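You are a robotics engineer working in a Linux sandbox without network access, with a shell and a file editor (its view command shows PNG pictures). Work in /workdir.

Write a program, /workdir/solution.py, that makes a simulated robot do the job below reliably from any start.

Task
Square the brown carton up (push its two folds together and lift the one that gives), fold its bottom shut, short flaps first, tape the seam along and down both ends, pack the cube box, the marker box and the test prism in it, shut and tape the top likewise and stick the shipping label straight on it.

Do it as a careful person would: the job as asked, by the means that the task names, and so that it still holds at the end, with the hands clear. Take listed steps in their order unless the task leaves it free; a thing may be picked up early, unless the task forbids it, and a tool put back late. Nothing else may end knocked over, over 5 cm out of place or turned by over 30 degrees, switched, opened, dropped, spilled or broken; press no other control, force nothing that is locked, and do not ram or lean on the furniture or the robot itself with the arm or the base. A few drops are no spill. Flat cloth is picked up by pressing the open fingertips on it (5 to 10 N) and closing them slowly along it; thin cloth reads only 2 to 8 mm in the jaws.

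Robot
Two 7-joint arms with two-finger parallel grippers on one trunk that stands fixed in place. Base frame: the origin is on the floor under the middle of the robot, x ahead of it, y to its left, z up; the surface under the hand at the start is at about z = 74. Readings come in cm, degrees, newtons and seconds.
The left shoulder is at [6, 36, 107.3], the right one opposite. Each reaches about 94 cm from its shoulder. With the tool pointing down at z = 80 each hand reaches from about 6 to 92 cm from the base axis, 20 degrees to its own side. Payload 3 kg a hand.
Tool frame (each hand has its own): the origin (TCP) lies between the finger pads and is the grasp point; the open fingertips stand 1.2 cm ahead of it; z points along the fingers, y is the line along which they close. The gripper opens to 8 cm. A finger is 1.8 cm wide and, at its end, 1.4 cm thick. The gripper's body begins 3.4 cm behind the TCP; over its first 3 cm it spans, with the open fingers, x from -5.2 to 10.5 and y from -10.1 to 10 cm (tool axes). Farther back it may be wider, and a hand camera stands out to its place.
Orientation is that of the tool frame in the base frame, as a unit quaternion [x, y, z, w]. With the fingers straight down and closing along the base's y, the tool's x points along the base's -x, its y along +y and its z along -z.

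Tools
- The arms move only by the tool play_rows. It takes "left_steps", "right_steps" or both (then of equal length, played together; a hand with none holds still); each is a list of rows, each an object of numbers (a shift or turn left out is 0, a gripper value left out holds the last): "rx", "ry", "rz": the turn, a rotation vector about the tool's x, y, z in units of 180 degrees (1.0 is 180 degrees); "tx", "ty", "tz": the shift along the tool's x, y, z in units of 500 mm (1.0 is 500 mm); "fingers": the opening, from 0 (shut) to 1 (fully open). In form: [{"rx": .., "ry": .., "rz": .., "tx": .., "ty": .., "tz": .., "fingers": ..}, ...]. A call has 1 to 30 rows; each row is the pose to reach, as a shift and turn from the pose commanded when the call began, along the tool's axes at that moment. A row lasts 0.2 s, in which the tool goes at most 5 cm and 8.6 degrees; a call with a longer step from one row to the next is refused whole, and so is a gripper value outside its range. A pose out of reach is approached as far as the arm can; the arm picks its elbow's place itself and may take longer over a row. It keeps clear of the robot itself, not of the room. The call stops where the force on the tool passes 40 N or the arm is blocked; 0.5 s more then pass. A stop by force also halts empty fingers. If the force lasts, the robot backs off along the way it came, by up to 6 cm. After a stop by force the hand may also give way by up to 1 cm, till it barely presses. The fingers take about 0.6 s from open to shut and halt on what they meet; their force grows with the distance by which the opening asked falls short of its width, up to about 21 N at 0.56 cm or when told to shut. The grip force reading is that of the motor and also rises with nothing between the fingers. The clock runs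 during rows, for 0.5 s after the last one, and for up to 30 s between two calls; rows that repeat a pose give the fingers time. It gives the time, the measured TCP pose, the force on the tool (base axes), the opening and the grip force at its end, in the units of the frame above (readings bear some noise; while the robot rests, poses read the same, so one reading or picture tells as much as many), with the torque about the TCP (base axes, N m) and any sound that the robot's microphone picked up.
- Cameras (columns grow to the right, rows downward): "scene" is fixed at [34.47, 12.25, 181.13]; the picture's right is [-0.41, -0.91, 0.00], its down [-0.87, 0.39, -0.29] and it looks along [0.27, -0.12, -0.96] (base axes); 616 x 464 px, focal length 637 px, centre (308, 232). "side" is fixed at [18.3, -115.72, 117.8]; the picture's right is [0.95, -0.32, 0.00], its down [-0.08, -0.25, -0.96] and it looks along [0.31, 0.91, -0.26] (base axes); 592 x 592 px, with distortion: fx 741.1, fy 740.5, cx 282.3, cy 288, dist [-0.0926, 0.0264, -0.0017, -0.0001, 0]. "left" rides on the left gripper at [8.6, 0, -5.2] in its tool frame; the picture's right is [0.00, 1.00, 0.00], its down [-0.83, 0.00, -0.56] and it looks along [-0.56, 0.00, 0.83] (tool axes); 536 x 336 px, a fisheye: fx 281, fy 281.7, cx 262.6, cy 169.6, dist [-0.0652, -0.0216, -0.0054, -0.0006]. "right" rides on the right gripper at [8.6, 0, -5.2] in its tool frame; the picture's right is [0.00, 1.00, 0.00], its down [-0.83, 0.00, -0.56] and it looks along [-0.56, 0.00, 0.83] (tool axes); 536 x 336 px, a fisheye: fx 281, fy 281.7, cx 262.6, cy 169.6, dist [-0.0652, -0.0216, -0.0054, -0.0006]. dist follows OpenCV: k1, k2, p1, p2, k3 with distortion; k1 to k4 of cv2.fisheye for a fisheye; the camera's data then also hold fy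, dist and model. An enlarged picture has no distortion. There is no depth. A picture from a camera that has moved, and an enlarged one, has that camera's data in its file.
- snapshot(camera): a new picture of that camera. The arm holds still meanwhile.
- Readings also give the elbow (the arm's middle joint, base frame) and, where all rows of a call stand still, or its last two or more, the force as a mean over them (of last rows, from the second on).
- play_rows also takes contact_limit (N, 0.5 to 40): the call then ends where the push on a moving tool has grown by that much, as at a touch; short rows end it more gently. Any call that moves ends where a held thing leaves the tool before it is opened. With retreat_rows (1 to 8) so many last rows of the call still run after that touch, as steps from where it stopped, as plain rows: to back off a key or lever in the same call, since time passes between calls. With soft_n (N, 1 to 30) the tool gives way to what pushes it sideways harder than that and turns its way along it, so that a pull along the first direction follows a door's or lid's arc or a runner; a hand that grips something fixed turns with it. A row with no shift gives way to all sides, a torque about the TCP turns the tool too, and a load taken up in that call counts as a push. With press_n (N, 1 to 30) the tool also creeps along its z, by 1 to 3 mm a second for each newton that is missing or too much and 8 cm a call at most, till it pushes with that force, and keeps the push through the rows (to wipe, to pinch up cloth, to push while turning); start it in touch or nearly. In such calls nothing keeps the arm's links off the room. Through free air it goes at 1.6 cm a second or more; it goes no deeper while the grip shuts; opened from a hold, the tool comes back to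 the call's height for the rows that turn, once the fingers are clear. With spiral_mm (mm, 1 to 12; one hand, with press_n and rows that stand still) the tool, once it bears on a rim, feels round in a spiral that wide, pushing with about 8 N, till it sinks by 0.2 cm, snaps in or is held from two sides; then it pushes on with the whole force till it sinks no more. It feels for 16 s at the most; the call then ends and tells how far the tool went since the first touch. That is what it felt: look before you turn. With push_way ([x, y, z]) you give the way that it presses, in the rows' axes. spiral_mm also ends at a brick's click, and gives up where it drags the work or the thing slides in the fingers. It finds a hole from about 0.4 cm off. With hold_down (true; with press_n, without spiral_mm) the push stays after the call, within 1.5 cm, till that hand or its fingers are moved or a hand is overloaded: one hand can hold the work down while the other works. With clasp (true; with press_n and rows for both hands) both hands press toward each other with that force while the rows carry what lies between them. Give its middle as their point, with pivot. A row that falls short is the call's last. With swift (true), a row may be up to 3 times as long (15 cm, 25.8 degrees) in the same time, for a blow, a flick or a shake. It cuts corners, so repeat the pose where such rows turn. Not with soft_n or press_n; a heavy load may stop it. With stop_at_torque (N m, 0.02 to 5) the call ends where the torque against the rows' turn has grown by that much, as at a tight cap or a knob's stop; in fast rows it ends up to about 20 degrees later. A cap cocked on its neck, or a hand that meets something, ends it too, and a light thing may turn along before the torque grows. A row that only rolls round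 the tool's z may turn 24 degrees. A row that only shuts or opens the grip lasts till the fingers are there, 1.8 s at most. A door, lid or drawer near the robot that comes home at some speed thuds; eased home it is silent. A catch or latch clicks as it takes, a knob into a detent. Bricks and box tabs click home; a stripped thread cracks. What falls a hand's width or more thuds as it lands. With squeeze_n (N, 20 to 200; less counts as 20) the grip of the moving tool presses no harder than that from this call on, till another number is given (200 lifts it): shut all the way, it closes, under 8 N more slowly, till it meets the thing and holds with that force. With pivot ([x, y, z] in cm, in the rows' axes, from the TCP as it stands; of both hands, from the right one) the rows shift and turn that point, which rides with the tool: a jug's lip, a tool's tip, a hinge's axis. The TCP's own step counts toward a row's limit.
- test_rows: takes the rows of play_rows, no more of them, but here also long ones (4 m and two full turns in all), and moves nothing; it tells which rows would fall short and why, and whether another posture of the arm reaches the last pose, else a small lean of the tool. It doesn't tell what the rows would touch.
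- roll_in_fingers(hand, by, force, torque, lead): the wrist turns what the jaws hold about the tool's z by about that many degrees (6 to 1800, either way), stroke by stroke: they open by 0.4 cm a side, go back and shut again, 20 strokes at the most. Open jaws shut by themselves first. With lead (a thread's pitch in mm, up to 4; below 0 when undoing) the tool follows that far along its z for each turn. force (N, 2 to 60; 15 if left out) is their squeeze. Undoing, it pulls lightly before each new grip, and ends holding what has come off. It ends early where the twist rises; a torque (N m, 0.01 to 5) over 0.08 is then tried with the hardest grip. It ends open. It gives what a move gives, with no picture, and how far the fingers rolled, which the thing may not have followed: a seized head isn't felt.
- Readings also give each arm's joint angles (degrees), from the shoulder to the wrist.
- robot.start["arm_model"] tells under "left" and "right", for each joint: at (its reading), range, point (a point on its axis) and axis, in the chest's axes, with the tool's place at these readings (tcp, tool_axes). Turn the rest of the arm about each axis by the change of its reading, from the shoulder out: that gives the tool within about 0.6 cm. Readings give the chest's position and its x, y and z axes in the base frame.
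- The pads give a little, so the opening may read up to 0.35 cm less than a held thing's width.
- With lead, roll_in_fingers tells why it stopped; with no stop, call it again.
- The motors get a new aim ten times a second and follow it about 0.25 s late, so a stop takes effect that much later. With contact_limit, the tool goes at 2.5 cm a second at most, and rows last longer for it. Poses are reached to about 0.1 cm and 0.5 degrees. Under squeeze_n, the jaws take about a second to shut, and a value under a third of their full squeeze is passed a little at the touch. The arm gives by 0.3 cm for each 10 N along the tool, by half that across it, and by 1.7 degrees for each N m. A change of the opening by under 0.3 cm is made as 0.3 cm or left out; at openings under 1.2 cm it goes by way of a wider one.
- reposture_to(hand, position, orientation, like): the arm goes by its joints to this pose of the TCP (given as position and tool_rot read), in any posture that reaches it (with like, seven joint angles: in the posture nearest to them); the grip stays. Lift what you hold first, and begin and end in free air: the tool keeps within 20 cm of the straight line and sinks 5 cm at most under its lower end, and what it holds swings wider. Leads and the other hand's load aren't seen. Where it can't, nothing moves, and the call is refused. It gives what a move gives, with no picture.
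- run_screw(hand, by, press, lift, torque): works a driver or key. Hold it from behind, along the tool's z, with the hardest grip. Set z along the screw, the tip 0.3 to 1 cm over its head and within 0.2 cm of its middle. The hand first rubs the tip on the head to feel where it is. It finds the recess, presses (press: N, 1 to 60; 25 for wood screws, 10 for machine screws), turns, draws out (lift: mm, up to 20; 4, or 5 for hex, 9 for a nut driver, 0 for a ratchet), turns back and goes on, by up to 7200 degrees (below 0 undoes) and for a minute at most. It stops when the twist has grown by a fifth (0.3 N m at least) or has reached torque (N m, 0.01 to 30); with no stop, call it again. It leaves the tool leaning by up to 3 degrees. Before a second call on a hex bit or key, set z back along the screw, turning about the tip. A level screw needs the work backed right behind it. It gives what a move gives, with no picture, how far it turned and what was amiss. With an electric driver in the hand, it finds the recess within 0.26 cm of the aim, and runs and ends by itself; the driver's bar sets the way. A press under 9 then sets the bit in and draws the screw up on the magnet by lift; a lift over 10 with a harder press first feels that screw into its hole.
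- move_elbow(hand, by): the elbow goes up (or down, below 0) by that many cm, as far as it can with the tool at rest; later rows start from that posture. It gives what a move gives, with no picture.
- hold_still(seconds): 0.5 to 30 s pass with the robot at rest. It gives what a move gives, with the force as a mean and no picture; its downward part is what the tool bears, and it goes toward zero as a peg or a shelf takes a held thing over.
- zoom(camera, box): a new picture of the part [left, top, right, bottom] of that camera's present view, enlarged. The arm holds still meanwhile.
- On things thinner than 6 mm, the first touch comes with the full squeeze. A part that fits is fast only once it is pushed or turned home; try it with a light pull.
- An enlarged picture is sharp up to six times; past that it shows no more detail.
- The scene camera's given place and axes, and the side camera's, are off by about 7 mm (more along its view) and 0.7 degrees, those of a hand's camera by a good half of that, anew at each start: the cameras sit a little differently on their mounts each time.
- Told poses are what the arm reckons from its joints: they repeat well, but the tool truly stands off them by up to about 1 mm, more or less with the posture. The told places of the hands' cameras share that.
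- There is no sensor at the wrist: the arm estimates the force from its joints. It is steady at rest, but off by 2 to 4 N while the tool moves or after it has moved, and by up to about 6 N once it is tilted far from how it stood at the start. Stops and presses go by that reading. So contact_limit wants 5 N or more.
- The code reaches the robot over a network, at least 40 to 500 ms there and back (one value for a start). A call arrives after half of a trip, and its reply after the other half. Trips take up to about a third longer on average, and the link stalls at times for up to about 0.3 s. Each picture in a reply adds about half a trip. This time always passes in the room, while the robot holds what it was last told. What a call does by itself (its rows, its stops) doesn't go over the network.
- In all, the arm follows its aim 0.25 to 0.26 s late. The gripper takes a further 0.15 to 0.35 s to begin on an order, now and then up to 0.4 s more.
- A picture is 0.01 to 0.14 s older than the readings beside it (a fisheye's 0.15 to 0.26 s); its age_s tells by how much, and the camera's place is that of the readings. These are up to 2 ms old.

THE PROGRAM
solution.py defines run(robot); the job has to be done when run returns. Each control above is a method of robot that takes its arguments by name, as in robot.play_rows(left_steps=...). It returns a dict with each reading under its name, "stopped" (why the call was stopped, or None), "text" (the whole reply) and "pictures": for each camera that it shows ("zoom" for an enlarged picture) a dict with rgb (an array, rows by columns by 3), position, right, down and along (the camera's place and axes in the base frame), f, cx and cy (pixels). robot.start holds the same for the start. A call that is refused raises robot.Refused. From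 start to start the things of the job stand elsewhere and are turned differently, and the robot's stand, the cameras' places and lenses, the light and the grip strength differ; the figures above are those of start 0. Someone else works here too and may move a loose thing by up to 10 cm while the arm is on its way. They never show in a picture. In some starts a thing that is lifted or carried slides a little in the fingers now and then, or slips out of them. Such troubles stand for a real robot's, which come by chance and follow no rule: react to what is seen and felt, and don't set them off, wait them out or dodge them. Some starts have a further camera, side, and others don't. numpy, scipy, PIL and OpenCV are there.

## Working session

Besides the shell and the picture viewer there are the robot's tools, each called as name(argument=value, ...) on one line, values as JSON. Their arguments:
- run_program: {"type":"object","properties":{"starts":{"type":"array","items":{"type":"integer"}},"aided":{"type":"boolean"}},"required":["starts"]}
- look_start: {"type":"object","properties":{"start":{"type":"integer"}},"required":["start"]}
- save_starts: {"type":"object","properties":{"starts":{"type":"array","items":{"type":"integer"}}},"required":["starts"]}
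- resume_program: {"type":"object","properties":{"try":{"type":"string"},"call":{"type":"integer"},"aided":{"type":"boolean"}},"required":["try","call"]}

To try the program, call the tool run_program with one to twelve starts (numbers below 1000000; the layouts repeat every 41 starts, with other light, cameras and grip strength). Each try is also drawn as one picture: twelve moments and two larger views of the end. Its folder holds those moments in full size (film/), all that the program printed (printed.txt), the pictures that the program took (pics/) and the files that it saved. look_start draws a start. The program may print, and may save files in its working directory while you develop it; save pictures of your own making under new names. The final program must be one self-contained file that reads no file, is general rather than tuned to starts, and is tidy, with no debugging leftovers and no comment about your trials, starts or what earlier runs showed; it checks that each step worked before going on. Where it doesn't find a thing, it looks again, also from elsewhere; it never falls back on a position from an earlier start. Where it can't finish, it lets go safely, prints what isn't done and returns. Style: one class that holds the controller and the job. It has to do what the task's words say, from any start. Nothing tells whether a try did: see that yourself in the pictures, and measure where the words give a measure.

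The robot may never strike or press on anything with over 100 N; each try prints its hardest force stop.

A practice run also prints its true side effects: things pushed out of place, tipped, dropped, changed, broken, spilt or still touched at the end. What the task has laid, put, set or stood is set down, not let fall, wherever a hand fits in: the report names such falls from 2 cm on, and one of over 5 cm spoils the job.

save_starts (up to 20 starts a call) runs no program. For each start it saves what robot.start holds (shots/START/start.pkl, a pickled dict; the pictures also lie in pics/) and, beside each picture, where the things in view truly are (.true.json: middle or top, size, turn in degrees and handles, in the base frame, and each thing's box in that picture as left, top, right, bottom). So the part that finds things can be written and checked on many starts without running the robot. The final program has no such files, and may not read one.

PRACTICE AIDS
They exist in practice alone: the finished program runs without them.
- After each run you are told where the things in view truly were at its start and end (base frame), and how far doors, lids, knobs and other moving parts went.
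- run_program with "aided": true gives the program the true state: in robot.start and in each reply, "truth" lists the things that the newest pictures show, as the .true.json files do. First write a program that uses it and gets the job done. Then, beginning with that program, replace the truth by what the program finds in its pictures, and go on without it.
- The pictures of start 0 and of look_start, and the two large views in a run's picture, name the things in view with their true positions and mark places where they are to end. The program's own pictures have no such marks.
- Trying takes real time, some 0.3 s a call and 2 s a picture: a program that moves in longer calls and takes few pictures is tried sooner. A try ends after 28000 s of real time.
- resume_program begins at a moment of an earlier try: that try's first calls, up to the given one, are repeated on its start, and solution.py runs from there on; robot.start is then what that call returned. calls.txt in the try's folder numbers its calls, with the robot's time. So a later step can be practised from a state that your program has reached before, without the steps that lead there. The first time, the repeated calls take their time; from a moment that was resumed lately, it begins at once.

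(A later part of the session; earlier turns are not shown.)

run_program(starts=[128,140,17,4,9,10], aided=true)

```text
start 128: the program ran to its end; ended at 856 s after 377 calls; force stops 0; side effects: none; picture: runs/093_start128/film.png
truly, at the start (base frame, cm): brown carton middle [57.9, -16.7, 74.2], turned -106.0 degrees; cube box middle [51.6, 9.0, 75.5], turned 46.0 degrees; brown carton inside top [53.6, -15.4, 82.3], turned -106.0 degrees; marker box middle [62.2, 37.2, 75.7], turned -66.0 degrees; test prism middle [52.4, 21.8, 75.8], turned 83.0 degrees; shipping label middle [65.4, 10.0, 81.5], turned -70.0 degrees; brown carton left wall middle [58.7, -13.8, 74.8], turned to 2.0 degrees (shut 90.0, open 0.0); brown carton left bottom flap middle [50.3, -11.3, 74.8], turned to 0.0 degrees (shut 90.0, open 0.0); brown carton front bottom flap middle [49.1, -14.1, 74.2], turned to 0.0 degrees (shut 90.0, open 0.0); brown carton left top flap middle [67.1, -16.2, 74.8], turned to 0.0 degrees (shut 90.0, open 0.0); brown carton front top flap middle [66.7, -19.2, 74.2], turned to 0.0 degrees (shut 90.0, open 0.0); label feeder middle [67.8, 10.9, 77.7], turned -70.0 degrees; brown carton back wall middle [53.5, -32.0, 75.1], turned to 178.0 degrees (shut 90.0, open 0.0); brown carton back bottom flap middle [44.7, -29.5, 75.1], turned to 0.0 degrees (shut 90.0, open 0.0); brown carton right wall middle [52.6, -34.9, 74.5], turned to 2.0 degrees (shut 90.0, open 0.0); brown carton back top flap middle [62.2, -34.5, 75.1], turned to 0.0 degrees (shut 90.0, open 0.0)
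truly, at the end (base frame, cm): brown carton middle [57.4, -6.2, 79.2], turned -10.0 degrees; cube box middle [48.5, -12.2, 76.2], turned -101.0 degrees; brown carton inside top [56.1, -14.3, 74.8], turned -10.0 degrees; marker box middle [56.4, -15.0, 76.4], turned 68.0 degrees; test prism middle [56.7, -15.1, 79.9], turned 159.0 degrees; shipping label middle [65.4, 10.0, 81.5], turned -70.0 degrees; brown carton back top flap middle [54.9, -25.2, 87.2], turned to -44.2 degrees (shut 90.0, open 0.0); brown carton left top flap middle [45.5, -12.5, 88.0], turned to 1.4 degrees (shut 90.0, open 0.0); brown carton right top flap middle [67.5, -16.2, 88.0], turned to -1.5 degrees (shut 90.0, open 0.0); brown carton front top flap middle [57.9, -3.4, 87.2], turned to -45.4 degrees (shut 90.0, open 0.0); brown carton back wall middle [55.3, -22.4, 79.2], turned to 92.3 degrees (shut 90.0, open 0.0); brown carton right wall middle [67.4, -16.2, 79.2], turned to 87.7 degrees (shut 90.0, open 0.0); brown carton left wall middle [45.4, -12.5, 79.2], turned to 87.7 degrees (shut 90.0, open 0.0); brown carton back bottom flap middle [56.0, -18.4, 74.2], turned to 90.0 degrees (shut 90.0, open 0.0); brown carton right bottom flap middle [63.4, -15.7, 74.5], turned to 89.8 degrees (shut 90.0, open 0.0); brown carton left bottom flap middle [49.4, -13.0, 74.5], turned to 89.8 degrees (shut 90.0, open 0.0)
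truly, parts that move: brown carton left wall turns from 90 (shut) to 0 (open) degrees: 2 at the start, 2 to 135 on the way, 87.7 at the end; brown carton left bottom flap turns from 90 (shut) to 0 (open) degrees: 0 at the start, 0 to 150 on the way, 89.8 at the end; brown carton front bottom flap turns from 90 (shut) to 0 (open) degrees: 0 at the start, -90.2 to 90.3 on the way, 90.1 at the end; brown carton left top flap turns from 90 (shut) to 0 (open) degrees: 0 at the start, -2.5 to 1.4 on the way, 1.4 at the end; brown carton front top flap turns from 90 (shut) to 0 (open) degrees: 0 at the start, -92 to 1.3 on the way, -45.4 at the end; brown carton back wall turns from 90 (shut) to 0 (open) degrees: 178 at the start, 45 to 178 on the way, 92.3 at the end; brown carton back bottom flap turns from 90 (shut) to 0 (open) degrees: 0 at the start, -93.8 to 90.3 on the way, 90 at the end; brown carton right wall turns from 90 (shut) to 0 (open) degrees: 2 at the start, 2 to 135 on the way, 87.7 at the end
check s0.36 d[ 0.5 -0.4] dy19.2 | C[56.4, -5.7, 79.2] y-12 t90 I[54.8, -13.7, 74.8] w[87.7] b90,-,90,90 t-45,-0,-44,-1 
STOPPED 291 in _stow: the carton has been moved
! 305  the left wrist leant on something, up to 34 N
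! 306  the left wrist leant on something, up to 34 N
!! 323 the marker box slipped out of the hand: stopped in row 5 (left hand): the held thing left the tool; the commanded pose is now the measured one
STOPPED 323 in take_item: the marker box slipped out of the hand
check s1.00 d[-0.1  0. ] dy-0.1 | C[57.1, -6.2, 79.2] y-10 t90 I[55.7, -14.2, 74.8] w[87.7] b90,-,90,90 t-45,-2,-44,1 
check s1.00 d[-0.1 -0.1] dy-0.1 | C[57.3, -6.2, 79.2] y-10 t90 I[56.0, -14.3, 74.8] w[87.7] b90,-,90,90 t-45,-2,-44,1 
done: survey 11, room 43, square 59, stand 98, splay 108, short 137, long 152, tape 224, turn 255, pack 377

start 140: the program ran to its end; ended at 942 s after 346 calls; force stops 0; side effects: none; picture: runs/093_start140/film.png
truly, at the start (base frame, cm): brown carton middle [72.9, -4.3, 74.2], turned -95.0 degrees; cube box middle [56.9, 8.6, 75.5], turned -112.0 degrees; brown carton inside top [68.4, -4.0, 82.3], turned -95.0 degrees; marker box middle [68.4, 21.8, 75.7], turned 173.0 degrees; test prism middle [61.1, 40.0, 75.8], turned 64.0 degrees; shipping label middle [87.7, 26.6, 81.5], turned -94.0 degrees; brown carton back bottom flap middle [62.4, -19.5, 75.1], turned to 0.0 degrees (shut 90.0, open 0.0); brown carton front bottom flap middle [63.8, -3.6, 74.2], turned to 0.0 degrees (shut 90.0, open 0.0); brown carton right bottom flap middle [62.5, -22.5, 74.5], turned to -0.0 degrees (shut 90.0, open 0.0); brown carton left bottom flap middle [64.4, -0.6, 74.8], turned to 0.0 degrees (shut 90.0, open 0.0); brown carton back wall middle [71.5, -20.3, 75.1], turned to 178.0 degrees (shut 90.0, open 0.0); brown carton right wall middle [71.2, -23.3, 74.5], turned to 2.0 degrees (shut 90.0, open 0.0); brown carton left wall middle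 [73.1, -1.3, 74.8], turned to 2.0 degrees (shut 90.0, open 0.0); brown carton back top flap middle [80.6, -21.0, 75.1], turned to 0.0 degrees (shut 90.0, open 0.0); brown carton front top flap middle [82.0, -5.1, 74.2], turned to 0.0 degrees (shut 90.0, open 0.0); brown carton right top flap middle [80.0, -24.0, 74.5], turned to -0.0 degrees (shut 90.0, open 0.0)
truly, at the end (base frame, cm): brown carton middle [65.8, -7.0, 79.2], turned -41.0 degrees; cube box middle [54.7, -8.0, 76.2], turned -133.0 degrees; brown carton inside top [60.4, -13.1, 74.8], turned -41.0 degrees; marker box middle [60.3, -14.0, 76.4], turned -144.0 degrees; test prism middle [60.3, -14.1, 79.9], turned 127.0 degrees; shipping label middle [87.7, 26.6, 81.5], turned -94.0 degrees; brown carton back top flap middle [53.6, -21.9, 87.2], turned to -45.6 degrees (shut 90.0, open 0.0); brown carton left top flap middle [52.3, -6.0, 88.0], turned to -0.0 degrees (shut 90.0, open 0.0); brown carton right top flap middle [69.1, -20.8, 88.0], turned to -1.5 degrees (shut 90.0, open 0.0); brown carton front top flap middle [67.8, -4.8, 87.1], turned to -47.3 degrees (shut 90.0, open 0.0); brown carton back wall middle [55.5, -19.7, 79.2], turned to 92.3 degrees (shut 90.0, open 0.0); brown carton left wall middle [52.3, -6.0, 79.2], turned to 87.7 degrees (shut 90.0, open 0.0); brown carton right wall middle [69.0, -20.8, 79.2], turned to 87.7 degrees (shut 90.0, open 0.0); brown carton back bottom flap middle [58.2, -16.6, 74.2], turned to 90.0 degrees (shut 90.0, open 0.0); brown carton left bottom flap middle [55.4, -8.5, 74.5], turned to 89.8 degrees (shut 90.0, open 0.0); brown carton right bottom flap middle [65.9, -18.2, 74.5], turned to 89.8 degrees (shut 90.0, open 0.0)
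truly, parts that move: brown carton back bottom flap turns from 90 (shut) to 0 (open) degrees: 0 at the start, -94 to 90.3 on the way, 90 at the end; brown carton front bottom flap turns from 90 (shut) to 0 (open) degrees: 0 at the start, -90.1 to 90.4 on the way, 90 at the end; brown carton right bottom flap turns from 90 (shut) to 0 (open) degrees: -0 at the start, -0.2 to 150.9 on the way, 89.8 at the end; brown carton left bottom flap turns from 90 (shut) to 0 (open) degrees: 0 at the start, 0 to 151.7 on the way, 89.8 at the end; brown carton back wall turns from 90 (shut) to 0 (open) degrees: 178 at the start, 45 to 178 on the way, 92.3 at the end; brown carton right wall turns from 90 (shut) to 0 (open) degrees: 2 at the start, 2 to 135 on the way, 87.7 at the end; brown carton left wall turns from 90 (shut) to 0 (open) degrees: 2 at the start, 2 to 135 on the way, 87.7 at the end; brown carton back top flap turns from 90 (shut) to 0 (open) degrees: 0 at the start, -88.5 to 2.7 on the way, -45.6 at the end
check s0.98 d[-0.2  0. ] dy0.4 | C[65.5, -6.6, 79.2] y-41 t90 I[60.1, -12.7, 74.8] w[87.7] b90,-,90,90 t-48,0,-46,-0 
check s0.97 d[-0.2  0. ] dy0.4 | C[65.6, -6.8, 79.2] y-41 t90 I[60.2, -13.0, 74.8] w[87.7] b90,-,90,90 t-47,-2,-46,-0 
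check s0.96 d[-0.2  0. ] dy0.4 | C[65.8, -7.0, 79.2] y-41 t90 I[60.4, -13.1, 74.8] w[87.7] b90,90,90,90 t-47,-2,-46,-0 
done: survey 11, room 43, square 59, stand 76, splay 86, short 115, long 129, tape 197, turn 254, pack 346

start 17: the program ran to its end; ended at 1156 s after 427 calls; force stops 0; side effects: parcel cubes was dropped, not set down; cube box was let fall 18 cm into its place; picture: runs/093_start17/film.png
truly, at the start (base frame, cm): brown carton middle [72.9, -4.3, 74.2], turned -95.0 degrees; cube box middle [56.9, 8.7, 75.5], turned -112.0 degrees; brown carton inside top [68.4, -3.9, 82.3], turned -95.0 degrees; marker box middle [68.4, 21.8, 75.7], turned 173.0 degrees; test prism middle [61.1, 40.1, 75.8], turned 64.0 degrees; shipping label middle [87.7, 26.6, 81.5], turned -94.0 degrees; brown carton back bottom flap middle [62.4, -19.5, 75.1], turned to 0.0 degrees (shut 90.0, open 0.0); brown carton right bottom flap middle [62.5, -22.5, 74.5], turned to -0.0 degrees (shut 90.0, open 0.0); brown carton back wall middle [71.5, -20.2, 75.1], turned to 178.0 degrees (shut 90.0, open 0.0); brown carton front bottom flap middle [63.8, -3.5, 74.2], turned to 0.0 degrees (shut 90.0, open 0.0); brown carton right wall middle [71.3, -23.3, 74.5], turned to 2.0 degrees (shut 90.0, open 0.0); brown carton left bottom flap middle [64.4, -0.6, 74.8], turned to 0.0 degrees (shut 90.0, open 0.0); brown carton left wall middle [73.1, -1.3, 74.8], turned to 2.0 degrees (shut 90.0, open 0.0); brown carton back top flap middle [80.6, -21.0, 75.1], turned to 0.0 degrees (shut 90.0, open 0.0); brown carton right top flap middle [80.0, -24.0, 74.5], turned to -0.0 degrees (shut 90.0, open 0.0); brown carton front top flap middle [82.0,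 -5.1, 74.2], turned to 0.0 degrees (shut 90.0, open 0.0)
truly, at the end (base frame, cm): brown carton middle [67.6, -9.0, 79.2], turned -43.0 degrees; cube box middle [62.6, -14.5, 75.9], turned -130.0 degrees; brown carton inside top [62.0, -15.0, 74.8], turned -43.0 degrees; marker box middle [68.4, 21.9, 75.7], turned 173.0 degrees; test prism middle [61.1, 40.1, 75.8], turned 64.0 degrees; shipping label middle [87.7, 26.6, 81.5], turned -94.0 degrees; brown carton back top flap middle [54.9, -23.5, 87.2], turned to -44.9 degrees (shut 90.0, open 0.0); brown carton left top flap middle [54.0, -7.6, 88.0], turned to -1.1 degrees (shut 90.0, open 0.0); brown carton right top flap middle [70.5, -22.9, 88.0], turned to -1.5 degrees (shut 90.0, open 0.0); brown carton back wall middle [56.9, -21.4, 79.3], turned to 92.3 degrees (shut 90.0, open 0.0); brown carton front top flap middle [69.6, -6.9, 87.1], turned to -46.5 degrees (shut 90.0, open 0.0); brown carton left wall middle [54.0, -7.6, 79.2], turned to 87.7 degrees (shut 90.0, open 0.0)
truly, parts that move: brown carton back bottom flap turns from 90 (shut) to 0 (open) degrees: 0 at the start, -93.5 to 90.3 on the way, 89.9 at the end; brown carton right bottom flap turns from 90 (shut) to 0 (open) degrees: -0 at the start, -0 to 151.9 on the way, 89.7 at the end; brown carton back wall turns from 90 (shut) to 0 (open) degrees: 178 at the start, 45 to 178 on the way, 92.3 at the end; brown carton front bottom flap turns from 90 (shut) to 0 (open) degrees: 0 at the start, -89.7 to 90.3 on the way, 89.9 at the end; brown carton right wall turns from 90 (shut) to 0 (open) degrees: 2 at the start, 2 to 135 on the way, 87.7 at the end; brown carton left bottom flap turns from 90 (shut) to 0 (open) degrees: 0 at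 the start, 0 to 151.8 on the way, 89.7 at the end; brown carton left wall turns from 90 (shut) to 0 (open) degrees: 2 at the start, 2 to 135 on the way, 87.7 at the end; brown carton back top flap turns from 90 (shut) to 0 (open) degrees: 0 at the start, -88.8 to 3.2 on the way, -44.9 at the end
gun [ 69.1 -44.2] y4 s0.88
gun [ 74.3 -51.4] y-165 s0.83
gun [ 77.1 -53.3] y110 s1.00
PULL from [ 70.2 -42.7  76.9]
gun [ 67.9 -55.7] y112 s0.91
gun [ 74.2 -51.4] y-165 s0.91
! 289  left hand out of reach, approached as far as the arm can: row 8 (row 8: the arm is stretched; short by 0.5 cm and 1.0 de
! 290  heard: thud
DROP 3.0 -22 21
STOPPED 290 in _stow: dropped
! 292  left hand out of reach, approached as far as the arm can: row 1 (row 1: the arm is stretched; short by 0.8 cm and 0.0 de
check s0.90 d[-0. -0.] dy0.0 | C[66.4, -8.0, 79.2] y-43 t90 I[60.9, -14.0, 74.8] w[87.7] b90,90,90,90 t-47,-1,-45,-1 
STOPPED 341 in _stow: a move was stopped (stopped in row 15 (left hand): the force on the tool changed by as much as was asked; the commanded pose now lies on the row's lin
STOPPED 352 in _stow: a move was stopped (stopped in row 15 (left hand): the force on the tool changed by as much as was asked; the commanded pose now lies on the row's lin
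STOPPED 363 in _stow: a move was stopped (stopped in row 15 (left hand): the force on the tool changed by as much as was asked; the commanded pose now lies on the row's lin
STOPPED 374 in _stow: a move was stopped (stopped in row 15 (left hand): the force on the tool changed by as much as was asked; the commanded pose now lies on the row's lin
STOPPED 385 in _stow: a move was stopped (stopped in row 15 (left hand): the force on the tool changed by as much as was asked; the commanded pose now lies on the row's lin
STOPPED 396 in _stow: a move was stopped (stopped in row 14 (left hand): the force on the tool changed by as much as was asked; the commanded pose now lies on the row's lin
FAILED in pack call 403: the marker box could not be packed
done: survey 11, room 71, square 87, stand 102, splay 112, short 142, long 156, tape 224, turn 266

start 4: the program ran to its end; ended at 1069 s after 391 calls; force stops 0; side effects: parcel cubes was dropped, not set down; picture: runs/093_start4/film.png
truly, at the start (base frame, cm): brown carton middle [57.4, -10.2, 74.2], turned -95.0 degrees; cube box middle [47.9, 9.3, 75.5], turned -156.0 degrees; brown carton inside top [53.0, -9.8, 82.3], turned -95.0 degrees; marker box middle [66.4, 10.6, 75.7], turned -156.0 degrees; test prism middle [50.7, 27.1, 75.8], turned 147.0 degrees; shipping label middle [72.4, 24.2, 81.5], turned -97.0 degrees; brown carton back top flap middle [65.0, -27.0, 75.1], turned to 0.0 degrees (shut 90.0, open 0.0); brown carton back wall middle [55.9, -26.1, 75.1], turned to 178.0 degrees (shut 90.0, open 0.0); brown carton right wall middle [55.7, -29.2, 74.5], turned to 2.0 degrees (shut 90.0, open 0.0); label feeder middle [75.0, 23.9, 77.7], turned -97.0 degrees; brown carton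 front top flap middle [66.5, -11.1, 74.2], turned to 0.0 degrees (shut 90.0, open 0.0); brown carton left top flap middle [66.4, -8.0, 74.8], turned to 0.0 degrees (shut 90.0, open 0.0); brown carton back bottom flap middle [46.8, -25.3, 75.1], turned to 0.0 degrees (shut 90.0, open 0.0); brown carton left wall middle [57.7, -7.2, 74.8], turned to 2.0 degrees (shut 90.0, open 0.0); red tape gun middle [59.5, -43.4, 76.9], turned -18.0 degrees; brown carton right bottom flap middle [46.9, -28.3, 74.5], turned to -0.0 degrees (shut 90.0, open 0.0)
truly, at the end (base frame, cm): brown carton middle [58.9, -6.8, 79.2], turned -40.0 degrees; cube box middle [47.5, -8.2, 76.2], turned 50.0 degrees; brown carton inside top [53.6, -13.1, 74.8], turned -40.0 degrees; marker box middle [53.5, -13.9, 76.4], turned 38.0 degrees; test prism middle [53.6, -14.1, 79.9], turned 127.0 degrees; shipping label middle [72.4, 24.2, 81.5], turned -97.0 degrees; brown carton back top flap middle [46.9, -21.9, 87.2], turned to -45.2 degrees (shut 90.0, open 0.0); brown carton left top flap middle [45.3, -6.1, 88.0], turned to -0.0 degrees (shut 90.0, open 0.0); brown carton right top flap middle [62.5, -20.6, 88.0], turned to -1.5 degrees (shut 90.0, open 0.0); brown carton front top flap middle [60.8, -4.6, 87.1], turned to -47.0 degrees (shut 90.0, open 0.0); brown carton back wall middle [48.8, -19.7, 79.2], turned to 92.3 degrees (shut 90.0, open 0.0); brown carton left wall middle [45.3, -6.1, 79.2], turned to 87.7 degrees (shut 90.0, open 0.0); brown carton right wall middle [62.4, -20.5, 79.2], turned to 87.7 degrees (shut 90.0, open 0.0); brown carton back bottom flap middle [51.4, -16.6, 74.2], turned to 90.0 degrees (shut 90.0, open 0.0); brown carton right bottom flap middle [59.2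, -18.0, 74.5], turned to 89.7 degrees (shut 90.0, open 0.0); brown carton left bottom flap middle [48.5, -8.6, 74.5], turned to 89.7 degrees (shut 90.0, open 0.0)
truly, parts that move: brown carton back top flap turns from 90 (shut) to 0 (open) degrees: 0 at the start, -88.5 to 2.1 on the way, -45.2 at the end; brown carton back wall turns from 90 (shut) to 0 (open) degrees: 178 at the start, 45 to 178 on the way, 92.3 at the end; brown carton right wall turns from 90 (shut) to 0 (open) degrees: 2 at the start, 2 to 135 on the way, 87.7 at the end; brown carton front top flap turns from 90 (shut) to 0 (open) degrees: 0 at the start, -92.1 to 1.4 on the way, -47 at the end; brown carton left top flap turns from 90 (shut) to 0 (open) degrees: 0 at the start, 0 to 0 on the way, -0 at the end; brown carton back bottom flap turns from 90 (shut) to 0 (open) degrees: 0 at the start, -94.6 to 90.3 on the way, 90 at the end; brown carton left wall turns from 90 (shut) to 0 (open) degrees: 2 at the start, 2 to 135 on the way, 87.7 at the end; brown carton right bottom flap turns from 90 (shut) to 0 (open) degrees: -0 at the start, -0.1 to 151.6 on the way, 89.7 at the end
gun [ 50.5 -42.4] y-18 s0.88
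gun [ 64.4 -58.1] y-165 s0.86
gun [ 77.  -58.1] y110 s0.88
PULL from [ 70.2 -47.5  76.9]
gun [ 67.7 -61.9] y105 s0.85
gun [ 64.6 -58.1] y-165 s0.88
! 311  heard: thud
DROP 0.9 -18 24
STOPPED 311 in _stow: dropped
check s0.99 d[-0.  0.] dy0.3 | C[58.6, -6.7, 79.2] y-40 t90 I[53.4, -12.9, 74.8] w[87.7] b90,90,90,- t-47,-2,-45,-0 
check s0.98 d[-0.  0.] dy0.2 | C[58.8, -6.8, 79.2] y-40 t90 I[53.6, -13.1, 74.8] w[87.7] b90,90,90,90 t-47,-2,-45,-0 
done: survey 11, room 70, square 86, stand 124, splay 134, short 164, long 177, tape 244, turn 275, pack 391

start 9: the program ran to its end; ended at 1015 s after 412 calls; force stops 1, the hardest at 40 N; side effects: parcel cubes was dropped, not set down; cube box was let fall 19 cm into its place; picture: runs/093_start9/film.png
truly, at the start (base frame, cm): brown carton middle [58.7, -5.8, 74.2], turned -72.0 degrees; cube box middle [54.5, 18.8, 75.5], turned -22.0 degrees; brown carton inside top [54.4, -7.2, 82.3], turned -72.0 degrees; marker box middle [70.9, 33.2, 75.7], turned 43.0 degrees; test prism middle [55.0, 33.8, 75.8], turned -29.0 degrees; shipping label middle [70.6, 19.1, 81.5], turned -126.0 degrees; brown carton back bottom flap middle [54.9, -23.8, 75.1], turned to 0.0 degrees (shut 90.0, open 0.0); brown carton front bottom flap middle [50.0, -8.6, 74.2], turned to 0.0 degrees (shut 90.0, open 0.0); brown carton left bottom flap middle [49.4, -5.6, 74.8], turned to 0.0 degrees (shut 90.0, open 0.0); brown carton right bottom flap middle [56.2, -26.6, 74.5], turned to -0.0 degrees (shut 90.0, open 0.0); brown carton back wall middle [63.6, -21.0, 75.1], turned to 178.0 degrees (shut 90.0, open 0.0); brown carton left wall middle [57.7, -2.9, 74.8], turned to 2.0 degrees (shut 90.0, open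 0.0); brown carton right wall middle [64.5, -23.9, 74.5], turned to 2.0 degrees (shut 90.0, open 0.0); label feeder middle [72.7, 17.6, 77.7], turned -126.0 degrees; brown carton back top flap middle [72.3, -18.2, 75.1], turned to 0.0 degrees (shut 90.0, open 0.0); brown carton front top flap middle [67.4, -3.0, 74.2], turned to 0.0 degrees (shut 90.0, open 0.0)
truly, at the end (base frame, cm): brown carton middle [64.0, -9.5, 79.3], turned -51.0 degrees; cube box middle [61.0, -18.8, 76.2], turned 0.0 degrees; brown carton inside top [57.7, -14.6, 74.8], turned -51.0 degrees; marker box middle [70.7, 33.2, 75.7], turned 44.0 degrees; test prism middle [55.0, 33.8, 75.8], turned -29.0 degrees; shipping label middle [70.6, 19.1, 81.5], turned -126.0 degrees; brown carton back top flap middle [49.4, -22.0, 87.2], turned to -44.3 degrees (shut 90.0, open 0.0); brown carton left top flap middle [50.8, -6.2, 88.0], turned to -0.2 degrees (shut 90.0, open 0.0); brown carton right top flap middle [64.9, -23.6, 88.0], turned to -0.8 degrees (shut 90.0, open 0.0); brown carton left wall middle [50.8, -6.2, 79.3], turned to 87.6 degrees (shut 90.0, open 0.0); brown carton back wall middle [51.7, -20.2, 79.2], turned to 92.4 degrees (shut 90.0, open 0.0); brown carton front top flap middle [66.3, -7.7, 87.2], turned to -46.4 degrees (shut 90.0, open 0.0)
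truly, parts that move: brown carton back bottom flap turns from 90 (shut) to 0 (open) degrees: 0 at the start, -93.9 to 90.3 on the way, 89.7 at the end; brown carton front bottom flap turns from 90 (shut) to 0 (open) degrees: 0 at the start, -90.1 to 90.3 on the way, 89.7 at the end; brown carton left bottom flap turns from 90 (shut) to 0 (open) degrees: 0 at the start, 0 to 151.7 on the way, 89.7 at the end; brown carton right bottom flap turns from 90 (shut) to 0 (open) degrees: -0 at the start, -0 to 150.7 on the way, 89.7 at the end; brown carton back wall turns from 90 (shut) to 0 (open) degrees: 178 at the start, 45 to 178 on the way, 92.4 at the end; brown carton left wall turns from 90 (shut) to 0 (open) degrees: 2 at the start, 2 to 135 on the way, 87.6 at the end; brown carton right wall turns from 90 (shut) to 0 (open) degrees: 2 at the start, 2 to 135 on the way, 87.6 at the end; brown carton back top flap turns from 90 (shut) to 0 (open) degrees: 0 at the start, -88.7 to 2.1 on the way, -44.3 at the end
gun [ 58.2 -39.8] y-20 s0.95
gun [ 64.4 -56.3] y-165 s0.94
gun [ 77.1 -57.8] y110 s0.93
PULL from [ 70.2 -47.2  76.9]
gun [ 67.7 -59.2] y112 s0.87
gun [ 64.4 -56.4] y-166 s0.93
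! 294  heard: thud
DROP 2.9 -36 22
STOPPED 294 in _stow: dropped
! 320 stopped in row 15 (left hand): the force on the tool passed its limit at 40 N (the reading 
STOPPED 320 in _clear: a move was stopped (stopped in row 15 (left hand): the force on the tool passed its limit at 40 N (the readings are from after the stop); the commande
check s1.00 d[-0.1  0. ] dy0.1 | C[62.3, -7.7, 79.3] y-52 t90 I[55.9, -12.8, 74.8] w[87.6] b90,-,90,90 t-46,-1,-44,-0 
STOPPED 339 in _stow: a move was stopped (stopped in row 13 (left hand): the force on the tool changed by as much as was asked; the commanded pose now lies on the row's lin
STOPPED 347 in _stow: a move was stopped (stopped in row 14 (left hand): the force on the tool changed by as much as was asked; the commanded pose now lies on the row's lin
STOPPED 355 in _stow: a move was stopped (stopped in row 13 (left hand): the force on the tool changed by as much as was asked; the commanded pose now lies on the row's lin
STOPPED 363 in _stow: a move was stopped (stopped in row 13 (left hand): the force on the tool changed by as much as was asked; the commanded pose now lies on the row's lin
STOPPED 371 in _stow: a move was stopped (stopped in row 13 (left hand): the force on the tool changed by as much as was asked; the commanded pose now lies on the row's lin
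STOPPED 379 in _stow: a move was stopped (stopped in row 13 (left hand): the force on the tool changed by as much as was asked; the commanded pose now lies on the row's lin
FAILED in pack call 385: the marker box could not be packed
done: survey 11, room 72, square 90, stand 117, splay 127, short 155, long 169, tape 238, turn 269

start 10: the program ran to its end; ended at 1046 s after 412 calls; force stops 1, the hardest at 40 N; side effects: parcel cubes was dropped, not set down; cube box was let fall 18 cm into its place; picture: runs/093_start10/film.png
truly, at the start (base frame, cm): brown carton middle [66.0, -8.2, 74.2], turned -106.0 degrees; cube box middle [49.8, 18.8, 75.5], turned 70.0 degrees; brown carton inside top [61.7, -7.0, 82.3], turned -106.0 degrees; marker box middle [67.4, 18.0, 75.7], turned 10.0 degrees; test prism middle [65.1, 33.9, 75.8], turned -64.0 degrees; shipping label middle [78.0, 20.0, 81.5], turned -90.0 degrees; brown carton back wall middle [61.6, -23.6, 75.1], turned to 178.0 degrees (shut 90.0, open 0.0); brown carton back top flap middle [70.4, -26.0, 75.1], turned to 0.0 degrees (shut 90.0, open 0.0); brown carton right wall middle [60.8, -26.5, 74.5], turned to 2.0 degrees (shut 90.0, open 0.0); brown carton right top flap middle [69.2, -28.8, 74.5], turned to -0.0 degrees (shut 90.0, open 0.0); brown carton back bottom flap middle [52.8, -21.1, 75.1], turned to 0.0 degrees (shut 90.0, open 0.0); brown carton right bottom flap middle [52.4, -24.1, 74.5], turned to -0.0 degrees (shut 90.0, open 0.0); brown carton left wall middle [66.8, -5.3, 74.8], turned to 2.0 degrees (shut 90.0, open 0.0); brown carton front top flap middle [74.8, -10.6, 74.2], turned to 0.0 degrees (shut 90.0, open 0.0); brown carton left top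 flap middle [75.2, -7.6, 74.8], turned to 0.0 degrees (shut 90.0, open 0.0); brown carton front bottom flap middle [57.2, -5.7, 74.2], turned to 0.0 degrees (shut 90.0, open 0.0)
truly, at the end (base frame, cm): brown carton middle [66.0, -7.3, 79.4], turned -51.0 degrees; cube box middle [59.4, -13.3, 75.9], turned 41.0 degrees; brown carton inside top [59.7, -12.4, 74.8], turned -51.0 degrees; marker box middle [64.9, 19.5, 75.7], turned 11.0 degrees; test prism middle [65.1, 33.9, 75.8], turned -64.0 degrees; shipping label middle [78.0, 20.0, 81.5], turned -90.0 degrees; brown carton back top flap middle [51.4, -19.8, 87.2], turned to -44.0 degrees (shut 90.0, open 0.0); brown carton left top flap middle [52.7, -4.0, 88.1], turned to -0.0 degrees (shut 90.0, open 0.0); brown carton right top flap middle [66.9, -21.4, 88.0], turned to -1.4 degrees (shut 90.0, open 0.0); brown carton left wall middle [52.8, -4.0, 79.3], turned to 88.1 degrees (shut 90.0, open 0.0); brown carton back wall middle [53.7, -18.0, 79.2], turned to 91.9 degrees (shut 90.0, open 0.0); brown carton front top flap middle [68.3, -5.5, 87.3], turned to -46.3 degrees (shut 90.0, open 0.0); brown carton right wall middle [66.9, -21.3, 79.3], turned to 88.1 degrees (shut 90.0, open 0.0)
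truly, parts that move: brown carton back wall turns from 90 (shut) to 0 (open) degrees: 178 at the start, 45 to 178 on the way, 91.9 at the end; brown carton back top flap turns from 90 (shut) to 0 (open) degrees: 0 at the start, -88.3 to 2.1 on the way, -44 at the end; brown carton right wall turns from 90 (shut) to 0 (open) degrees: 2 at the start, 2 to 135 on the way, 88.1 at the end; brown carton right top flap turns from 90 (shut) to 0 (open) degrees: -0 at the start, -1.5 to -0 on the way, -1.4 at the end; brown carton back bottom flap turns from 90 (shut) to 0 (open) degrees: 0 at the start, -94.9 to 90.3 on the way, 89.5 at the end; brown carton right bottom flap turns from 90 (shut) to 0 (open) degrees: -0 at the start, -0 to 150.6 on the way, 89.7 at the end; brown carton left wall turns from 90 (shut) to 0 (open) degrees: 2 at the start, 2 to 135 on the way, 88.1 at the end; brown carton front top flap turns from 90 (shut) to 0 (open) degrees: 0 at the start, -92.6 to 1.3 on the way, -46.3 at the end
gun [ 56.3 -50.8] y5 s0.96
gun [ 69.2 -58.1] y-165 s0.93
gun [ 77.  -58.1] y109 s0.99
PULL from [ 70.3 -47.4  76.9]
gun [ 68.4 -62.5] y110 s0.87
gun [ 69.2 -58.1] y-165 s0.92
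bare 1
STOPPED 275 in take_item: a move was stopped (stopped in row 8 (left hand): the force on the tool changed by as much as was asked; the commanded pose now lies on the row's line
! 294  heard: thud
DROP 1.5 18 23
STOPPED 294 in _stow: dropped
! 318 stopped in row 13 (left hand): the force on the tool passed its limit at 40 N (the reading 
STOPPED 318 in _clear: a move was stopped (stopped in row 13 (left hand): the force on the tool passed its limit at 40 N (the readings are from after the stop); the commande
check s0.99 d[-0.1  0.1] dy0.2 | C[64.9, -6.3, 79.4] y-51 t90 I[58.6, -11.4, 74.8] w[88.1] b90,-,90,90 t-46,-1,-44,-0 
STOPPED 344 in _stow: a move was stopped (stopped in row 14 (left hand): the force on the tool changed by as much as was asked; the commanded pose now lies on the row's lin
STOPPED 352 in _stow: a move was stopped (stopped in row 15 (left hand): the force on the tool changed by as much as was asked; the commanded pose now lies on the row's lin
STOPPED 360 in _stow: a move was stopped (stopped in row 15 (left hand): the force on the tool changed by as much as was asked; the commanded pose now lies on the row's lin
STOPPED 368 in _stow: a move was stopped (stopped in row 14 (left hand): the force on the tool changed by as much as was asked; the commanded pose now lies on the row's lin
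STOPPED 376 in _stow: a move was stopped (stopped in row 14 (left hand): the force on the tool changed by as much as was asked; the commanded pose now lies on the row's lin
STOPPED 385 in _stow: a move was stopped (stopped in row 15 (left hand): the force on the tool changed by as much as was asked; the commanded pose now lies on the row's lin
FAILED in pack call 391: the marker box could not be packed
done: survey 11, room 70, square 86, stand 104, splay 114, short 143, long 158, tape 224, turn 260
```

```bash
cd /workdir; for r in 17 9 10 4; do echo == $r; grep -A34 "DROP" runs/093_start$r/log.txt | grep -v "## plan\| repo \| hold " | sed 's/ q\[.*r\[.*q\[[^]]*\]//' | cut -c1-150; done
```

```text
== 17
## DROP 3.0 -22 21
## STOPPED 290 in _stow: dropped
291 play t799 l[ 62.  -15.3  95.8] F[ 0.6 -0.9 -0.9] g7.98
292 play t800 l[ 62.1 -15.1  96.5] F[ 0.2  0.2 -0.7] g7.98 !None ['left hand out of reach, approached as far as the arm can: row 1 (row 1: the arm is 
## ! 292  left hand out of reach, approached as far as the arm can: row 1 (row 1: the arm is stretched; short by 0.8 cm and 0.0 de
## saw [ 60.4 -13.1] y-40.8 o92.0 f[-46.   1. -48.  -0.] s0.88 | C[65.4, -6.6, 79.2] y-40 t90 I[60.1, -12.8, 74.8] w[87.7] b-,-,-,- t-47,0,-46,-0 
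300 play t815 l[ 59.2 -14.6 107. ] F[ 0.  -0.3  0.5] g7.98
## in carton True cube[ 1.6 -0.6  2.1] y59 t4 mark[-16.8  31.6   1.7] y34 t0 test[-34.2  40.7   1.8] y-75 t0
304 play t824 l[ 60.1 -13.6  88. ] F[ 0.6 -1.6  1.8] g0.00
305 play t827 l[ 61.3 -14.6  80. ] F[ 0.1  0.3 -0.7] g0.00
306 play t830 l[ 61.3 -14.7  79.3] F[0.6 0.7 0.4] g0.00 !stopped in row 7 (left hand): the force on the tool changed by as much as was asked; the comm
307 play t835 l[ 58.4 -12.2  80.4] F[ 0.  -0.6  0.2] g0.00
308 play t838 l[ 61.3 -14.7  80. ] F[-0.1 -0.2  0.1] g0.00
309 play t841 l[ 61.3 -14.8  79.3] F[-1.8 -0.9  1.2] g0.00 !stopped in row 7 (left hand): the force on the tool changed by as much as was asked; the c
310 play t846 l[ 58.4 -12.2  80.4] F[ 0.7 -0.4 -1.1] g0.00
311 play t849 l[ 61.3 -14.7  80. ] F[-1.1  0.1  0.8] g0.00
312 play t851 l[ 61.2 -14.7  79.2] F[-0.1 -0.9  3. ] g0.00 !stopped in row 6 (left hand): the force on the tool changed by as much as was asked; the c
313 play t857 l[ 58.4 -12.2  80.5] F[-1.  -0.6  0.9] g0.00
314 play t860 l[ 61.3 -14.7  80. ] F[-0.1  0.5  1.4] g0.00
315 play t863 l[ 61.3 -14.8  79. ] F[ 1.6 -1.7  2.8] g0.00 !stopped in row 9 (left hand): the force on the tool changed by as much as was asked; the c
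316 play t868 l[ 58.3 -12.2  80.5] F[ 0.1 -0.2 -0.4] g0.00
317 play t874 l[ 60.7 -14.   78.5] F[ 2.1 -2.2 20.9] g8.01
318 play t876 l[ 60.5 -14.   78.7] F[ 1.7 -1.3 20.5] g5.98
319 play t880 l[ 59.8 -13.4 100. ] F[-0.  -0.2 -0.5] g5.98
== 9
## DROP 2.9 -36 22
## STOPPED 294 in _stow: dropped
295 play t727 l[ 55.5 -15.1  95.7] F[-0.1  2.2 -0.5] g7.97
296 play t729 l[ 56.6 -15.  101. ] F[-0.1  1.4  0.8] g7.97
## saw [ 53.8 -12.7] y-40.2 o92.4 f[-44.   1. -47.  -1.] s0.94 | C[58.6, -6.4, 79.4] y-40 t90 I[53.4, -12.6, 74.8] w[87.6] b-,-,-,- t-47,0,-45,-0 
303 play t739 l[ 52.5 -14.2 107. ] F[-0.8  0.5 -0.2] g7.97
## in carton True cube[ 2.6 -0.8  2.2] y42 t4 mark[-16.6  46.1   1.7] y83 t0 test[-29.1  36.3   1.8] y11 t0
307 play t747 l[ 53.4 -13.2  88. ] F[-0.5  0.8 -0. ] g0.00
308 play t751 l[ 54.7 -14.4  80. ] F[ 0.2  1.3 -0.4] g0.00
309 play t752 l[ 54.8 -14.4  79.3] F[-0.3  1.6  1.5] g0.00 !stopped in row 6 (left hand): the force on the tool changed by as much as was asked; the c
310 play t758 l[ 51.7 -11.9  80.5] F[0.1 1.  0.3] g0.00
311 play t761 l[ 54.6 -14.4  80. ] F[-0.4  2.6  0.1] g0.00
312 play t763 l[ 54.6 -14.4  79.3] F[-0.5  1.9  0.7] g0.00 !stopped in row 7 (left hand): the force on the tool changed by as much as was asked; the c
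313 play t768 l[ 51.7 -11.8  80.5] F[ 0.   1.8 -0.3] g0.00
314 play t771 l[ 54.6 -14.3  79.9] F[-0.1  0.3  1. ] g0.00
315 play t773 l[ 54.6 -14.3  79.3] F[-0.1  0.5  1.4] g0.00 !stopped in row 7 (left hand): the force on the tool changed by as much as was asked; the c
316 play t778 l[ 51.7 -11.9  80.5] F[-0.5  1.8 -0.2] g0.00
317 play t781 l[ 54.6 -14.3  80. ] F[-0.2  0.9 -0.2] g0.00
318 play t783 l[ 54.6 -14.3  79.3] F[-0.1  1.4  2.6] g0.00 !stopped in row 7 (left hand): the force on the tool changed by as much as was asked; the c
319 play t788 l[ 51.7 -12.   80.5] F[-0.3  3.2 -0.8] g0.00
320 play t793 l[ 54.  -13.8  79. ] F[-5.1  5.5 29.7] g6.98 !stopped in row 15 (left hand): the force on the tool passed its limit at 40 N (the reading
## ! 320 stopped in row 15 (left hand): the force on the tool passed its limit at 40 N (the reading 
## STOPPED 320 in _clear: a move was stopped (stopped in row 15 (left hand): the force on the tool passed its limit at 40 N (the readings are from aft
321 play t797 l[ 54.9 -13.2 101. ] F[-0.2 -0.2  0.7] g6.69
## saw [ 56.2 -12.9] y-51.9 o92.6 f[-44.  -0. -48.  -1.] s0.95 | C[62.3, -7.7, 79.3] y-52 t90 I[55.9, -12.8, 74.8] w[87.6] b-,-,-,- t-46,-1,-44,-0 
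== 10
## DROP 1.5 18 23
## STOPPED 294 in _stow: dropped
295 play t734 l[ 58.1 -12.1 101. ] F[ 0.8  0.1 -0.4] g8.00
## saw [ 56.7 -11.3] y-40.5 o91.5 f[-44.   0. -46.  -0.] s0.92 | C[61.8, -4.9, 79.4] y-40 t91 I[56.6, -11.1, 74.9] w[88.1] b-,-,-,- t-47,0,-45,-0 
301 play t745 l[ 55.4 -12.8 107. ] F[ 0.2 -0.9 -0.8] g8.00
## in carton True cube[ 1.3 -0.6  2.1] y-83 t5 mark[-10.9  29.2   1.7] y51 t0 test[-23.   39.8   1.8] y-23 t0
305 play t752 l[ 56.3 -11.8  88. ] F[ 0.1  0.3 -0.8] g0.00
306 play t756 l[ 57.6 -12.8  80. ] F[-0.1 -0.1 -0.6] g0.00
307 play t758 l[ 57.7 -12.8  79.3] F[-0.2  0.   0.2] g0.00 !stopped in row 7 (left hand): the force on the tool changed by as much as was asked; the c
308 play t763 l[ 54.6 -10.5  80.5] F[-1.6  1.3 -0.7] g0.00
309 play t766 l[ 57.5 -13.   80. ] F[-0.1  0.7 -0.2] g0.00
310 play t768 l[ 57.6 -13.   79.2] F[ 0.  -0.4  1. ] g0.00 !stopped in row 8 (left hand): the force on the tool changed by as much as was asked; the c
311 play t774 l[ 54.6 -10.5  80.5] F[-1.5  0.6 -1.5] g0.00
312 play t777 l[ 57.5 -13.   80. ] F[-0.8 -0.8 -0.5] g0.00
313 play t779 l[ 57.6 -13.   79.2] F[-0.7  0.6  0.3] g0.00 !stopped in row 8 (left hand): the force on the tool changed by as much as was asked; the c
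314 play t784 l[ 54.6 -10.5  80.4] F[-1.5 -0.3  0.3] g0.00
315 play t787 l[ 57.4 -13.   80. ] F[-0.7  0.7 -1.4] g0.00
316 play t790 l[ 57.5 -12.9  79.2] F[ 0.8  0.2 -0.5] g0.00 !stopped in row 8 (left hand): the force on the tool changed by as much as was asked; the c
317 play t795 l[ 54.6 -10.5  80.4] F[-1.4 -0.3  0.1] g0.00
318 play t798 l[ 57.  -12.4  78.8] F[-1.  -3.3 24.6] g4.96 !stopped in row 13 (left hand): the force on the tool passed its limit at 40 N (the reading
## ! 318 stopped in row 13 (left hand): the force on the tool passed its limit at 40 N (the reading 
## STOPPED 318 in _clear: a move was stopped (stopped in row 13 (left hand): the force on the tool passed its limit at 40 N (the readings are from aft
319 play t803 l[ 57.8 -11.9 100.9] F[-0.1 -0.6 -0.6] g4.96
## saw [ 58.7 -11.7] y-51.5 o92.0 f[-45.  -1. -45.  -1.] s0.94 | C[64.9, -6.3, 79.4] y-51 t90 I[58.6, -11.4, 74.8] w[88.1] b-,-,-,- t-46,-1,-44,-0 
== 4
## DROP 0.9 -18 24
## STOPPED 311 in _stow: dropped
312 play t876 l[ 53.6 -14.2  97.8] F[ 2.1 -0.2  1.3] g7.96
313 play t878 l[ 54.6 -13.9 101. ] F[0.8 2.1 0.2] g7.96
## saw [ 53.5 -13.2] y-40.3 o92.6 f[-44.   0. -48.  -1.] s0.95 | C[58.5, -6.7, 79.2] y-40 t90 I[53.3, -13.0, 74.8] w[87.7] b-,-,-,- t-47,0,-46,-0 
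319 play t890 l[ 52.1 -14.7 107. ] F[-0.5  1.3 -0.4] g7.96
## in carton True cube[ 0.9 -0.6  2.2] y60 t0 mark[-5.5 26.5  1.7] y64 t0 test[-28.2  28.9   1.8] y7 t0
323 play t899 l[ 53.1 -13.7  88.1] F[0.5 0.1 1.2] g0.00
324 play t903 l[ 54.4 -14.8  80. ] F[ 0.7 -0.1 -0.3] g0.00
325 play t905 l[ 54.4 -14.8  79.5] F[-0.5  0.5 -0.7] g0.00 !stopped in row 6 (left hand): the force on the tool changed by as much as was asked; the c
326 play t910 l[ 51.4 -12.4  80.4] F[1.  0.5 0.9] g0.00
327 play t914 l[ 54.3 -14.8  80. ] F[ 0.3  1.3 -0.6] g0.00
328 play t916 l[ 54.3 -14.9  79.3] F[ 1.2 -0.3  0. ] g0.00 !stopped in row 8 (left hand): the force on the tool changed by as much as was asked; the c
329 play t922 l[ 51.4 -12.3  80.5] F[-1.1  0.9  0.5] g0.00
330 play t925 l[ 54.3 -14.8  79.9] F[-0.3  0.8 -0.3] g0.00
331 play t929 l[ 54.4 -14.8  77.5] F[ 1.3  1.7 -0.5] g0.00
332 play t933 l[ 53.3 -13.9  77.4] F[1.8 0.3 0.8] g7.97
333 play t935 l[ 53.3 -13.9  77.4] F[1.2 0.5 0.2] g5.98
334 play t939 l[ 53.  -13.7 100. ] F[ 1.4  1.  -1.9] g5.98
336 play t942 l[ 52.2 -14.7 107. ] F[ 1.8  2.4 -0.1] g7.97
## in carton True cube[-8.1 -0.   2.2] y-90 t0 mark[-5.5 26.5  1.7] y64 t0 test[-28.2  28.9   1.8] y7 t0
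## saw [ 53.6 -13.1] y-40.4 o92.6 f[-45.  -1. -47.  -1.] s0.97 | C[58.6, -6.7, 79.2] y-40 t90 I[53.4, -12.9, 74.8] w[87.7] b-,-,-,- t-47,-2,-45,-0 
```

```bash
cd /workdir; grep -A46 -m1 "== turn" runs/093_start128/log.txt | grep -v "## plan" | sed 's/ r\[.*q\[[^]]*\]//' | cut -c1-150 | tail -28;  grep -A14 "^298 " runs/093_start128/log.txt | sed 's/ r\[.*q\[[^]]*\]//' | cut -c1-170
```

```text
262 repo t634 l[ 40.3  10.  115. ] F[ 2.3 -0.1  0.1] g0.00 q[ 27 -28   8 137   8  64 -27]
263 repo t636 l[ 40.3  10.  115. ] F[ 2.  -0.7  1.6] g0.00 q[ 27 -28   8 136   7  64 -27]
264 repo t638 l[ 40.3  10.  115. ] F[ 1.  -1.   0.2] g0.00 q[ 27 -28   8 136   7  64 -27]
265 hold t639 l[ 40.3  10.  115. ] F[ 1.1 -1.   0.2] g0.00 q[ 27 -28   8 136   7  64 -27]
## saw [ 55.  -12.6] y-40.0 o92.6 f[-44.   1. -48.  -1.] s0.94 | C[59.9, -6.3, 79.2] y-40 t90 I[54.7, -12.5, 74.8] w[87.7] b-,-,-,- t-46,0,-45,-0 
268 repo t643 l[51.6  9.1 89.3] F[-0.3  0.  -0.2] g0.00 q[ 22  16   4 126  25  48  54]
269 hold t644 l[51.6  9.1 89.3] F[-0.4  0.1 -0.2] g0.00 q[ 22  16   4 126  25  48  54]
## item cube box [51.5  9.1] y46 s0.94 true ([51.6, 9.0, 75.5], 46.0)
271 repo t646 l[42.   7.4 86.5] F[1.5 0.7 3.7] g0.00 q[ 44   6  -4 149  25  18  24]
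272 repo t648 l[36.2  7.6 84.1] F[ 1.4 -1.7  0.4] g0.00 q[ 44   6  -1 152  11  23  -3]
273 repo t649 l[47.5  9.1 86.2] F[ 1.   0.9 -0.5] g0.00 q[ 29  12   4 138  -2  29 -10]
274 play t651 l[51.5  9.  79.2] F[ 1.  -0.7  0.4] g4.24 q[ 28  26   3 130  -3  23 -11]
275 play t653 l[51.6  9.  78.2] F[-1.7  1.9 10.2] g4.24 q[ 28  28   3 130  -3  22 -11]
276 play t657 l[49.  13.3 79.1] F[1.2 0.8 1.8] g4.24 q[ 17  22   9 139 -10  19 -39]
277 play t659 l[45.  13.4 86.1] F[ 1.5 -0.9 -0.4] g8.01 q[ 15   7  14 147  -4  26 -42]
278 repo t660 l[ 63.1  17.7 117.8] F[-0.4 -0.9  0.7] g8.01 q[ -4 -11  20 132 -22  14 -53]
279 repo t662 l[ 46.6   3.  109. ] F[-0.2  0.6  2.6] g8.01 q[  8 -19  30 146 -44  15 -95]
280 repo t664 l[49.  13.5 89.3] F[ 0.1 -0.4  1.7] g8.01 q[  1   6  25 146 -49  20 -94]
281 hold t665 l[49.  13.4 89.3] F[ 0.1 -0.5  1.6] g8.01 q[  2   6  25 146 -49  20 -94]
## item cube box [49.2 13.1] y18 s0.94 true ([49.2, 13.2, 75.5], 18.0)
283 play t667 l[49.3 13.1 81.3] F[ 1.1 -0.4  0.7] g8.01 q[  5  20  20 139 -73  21 -70]
284 play t670 l[49.3 13.1 76.3] F[1.2 0.2 1.1] g8.01 q[  8  29  16 134 -85  20 -59]
285 play t671 l[49.3 13.1 76.3] F[1.2 0.1 1.1] g5.33 q[  8  29  16 134 -85  20 -59]
286 play t673 l[49.2 13.1 90.3] F[ 0.3 -0.1 -0.3] g5.33 q[  0   5  28 145 -45  23 -94]
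287 repo t676 l[57.8 42.1 97.7] F[ 1.5  0.2 -1.1] g5.33 q[  0  12  -2 115 -15  72 -44]
288 repo t678 l[ 60.7  17.9 108.9] F[ 1.9 -0.8 -0.7] g5.33 q[ 32   8 -17 104   8  74 -17]
289 repo t679 l[ 51.4  -5.5 123.8] F[0.5 0.3 0.6] g5.33 q[ 56   4 -23  94  30  76  12]
290 repo t681 l[ 54.5 -13.2 100. ] F[ 2.7 -0.9  0.2] g5.33 q[ 83  50 -64  81  62  88  53]
298 repo t694 l[ 55.8 -14.5 100. ] F[2.3 0.6 0.2] g5.33 q[ 85  46 -61  87  62  74  78]
## costs [21]
299 play t700 l[ 55.7 -14.4  85.1] F[ 0.6 -0.3  0. ] g5.33 q[ 81  56 -52  89  71  65  71]
300 play t704 l[ 53.6 -13.8  79.1] F[ 1.9 -0.8 -0.4] g5.33 q[ 71  65 -46  76  67  80  80]
301 play t706 l[ 53.6 -13.9  77.6] F[2.7 1.1 0.1] g5.33 q[ 71  66 -45  76  68  79  80]
302 play t708 l[ 53.6 -13.9  77.7] F[2.2 0.8 0.1] g6.32 q[ 71  66 -45  76  68  79  80]
303 play t710 l[ 55.7 -14.4  80.5] F[ 0.9  0.5 -0.1] g6.32 q[ 79  60 -48  88  74  62  69]
304 play t713 l[ 57.3 -14.7  80. ] F[1.  0.8 0.8] g0.00 q[ 81  60 -47  92  83  48  58]
305 play t716 l[ 57.7 -14.8  78.3] F[-0.7 -0.  -0.5] g0.00 q[ 80  62 -46  90  85  47  57] !None ['the left wrist leant on something, up to 34 N']
## ! 305  the left wrist leant on something, up to 34 N
306 play t721 l[ 56.1 -14.4  77.4] F[ 1.1 -0.7  2.5] g7.98 q[ 77  63 -46  86  76  60  68] !None ['the left wrist leant on something, up to 34 N']
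## ! 306  the left wrist leant on something, up to 34 N
307 play t723 l[ 56.1 -14.5  77.5] F[0.8 0.1 1.1] g5.98 q[ 77  64 -46  85  75  60  68]
308 play t726 l[ 55.7 -14.5 100. ] F[ 2.  -0.3  0.7] g5.98 q[ 84  45 -60  87  61  74  79]
309 repo t730 l[ 40.3  10.  115. ] F[0.2 0.  0.5] g5.98 q[ 28 -28   7 137   7  64 -27]
```

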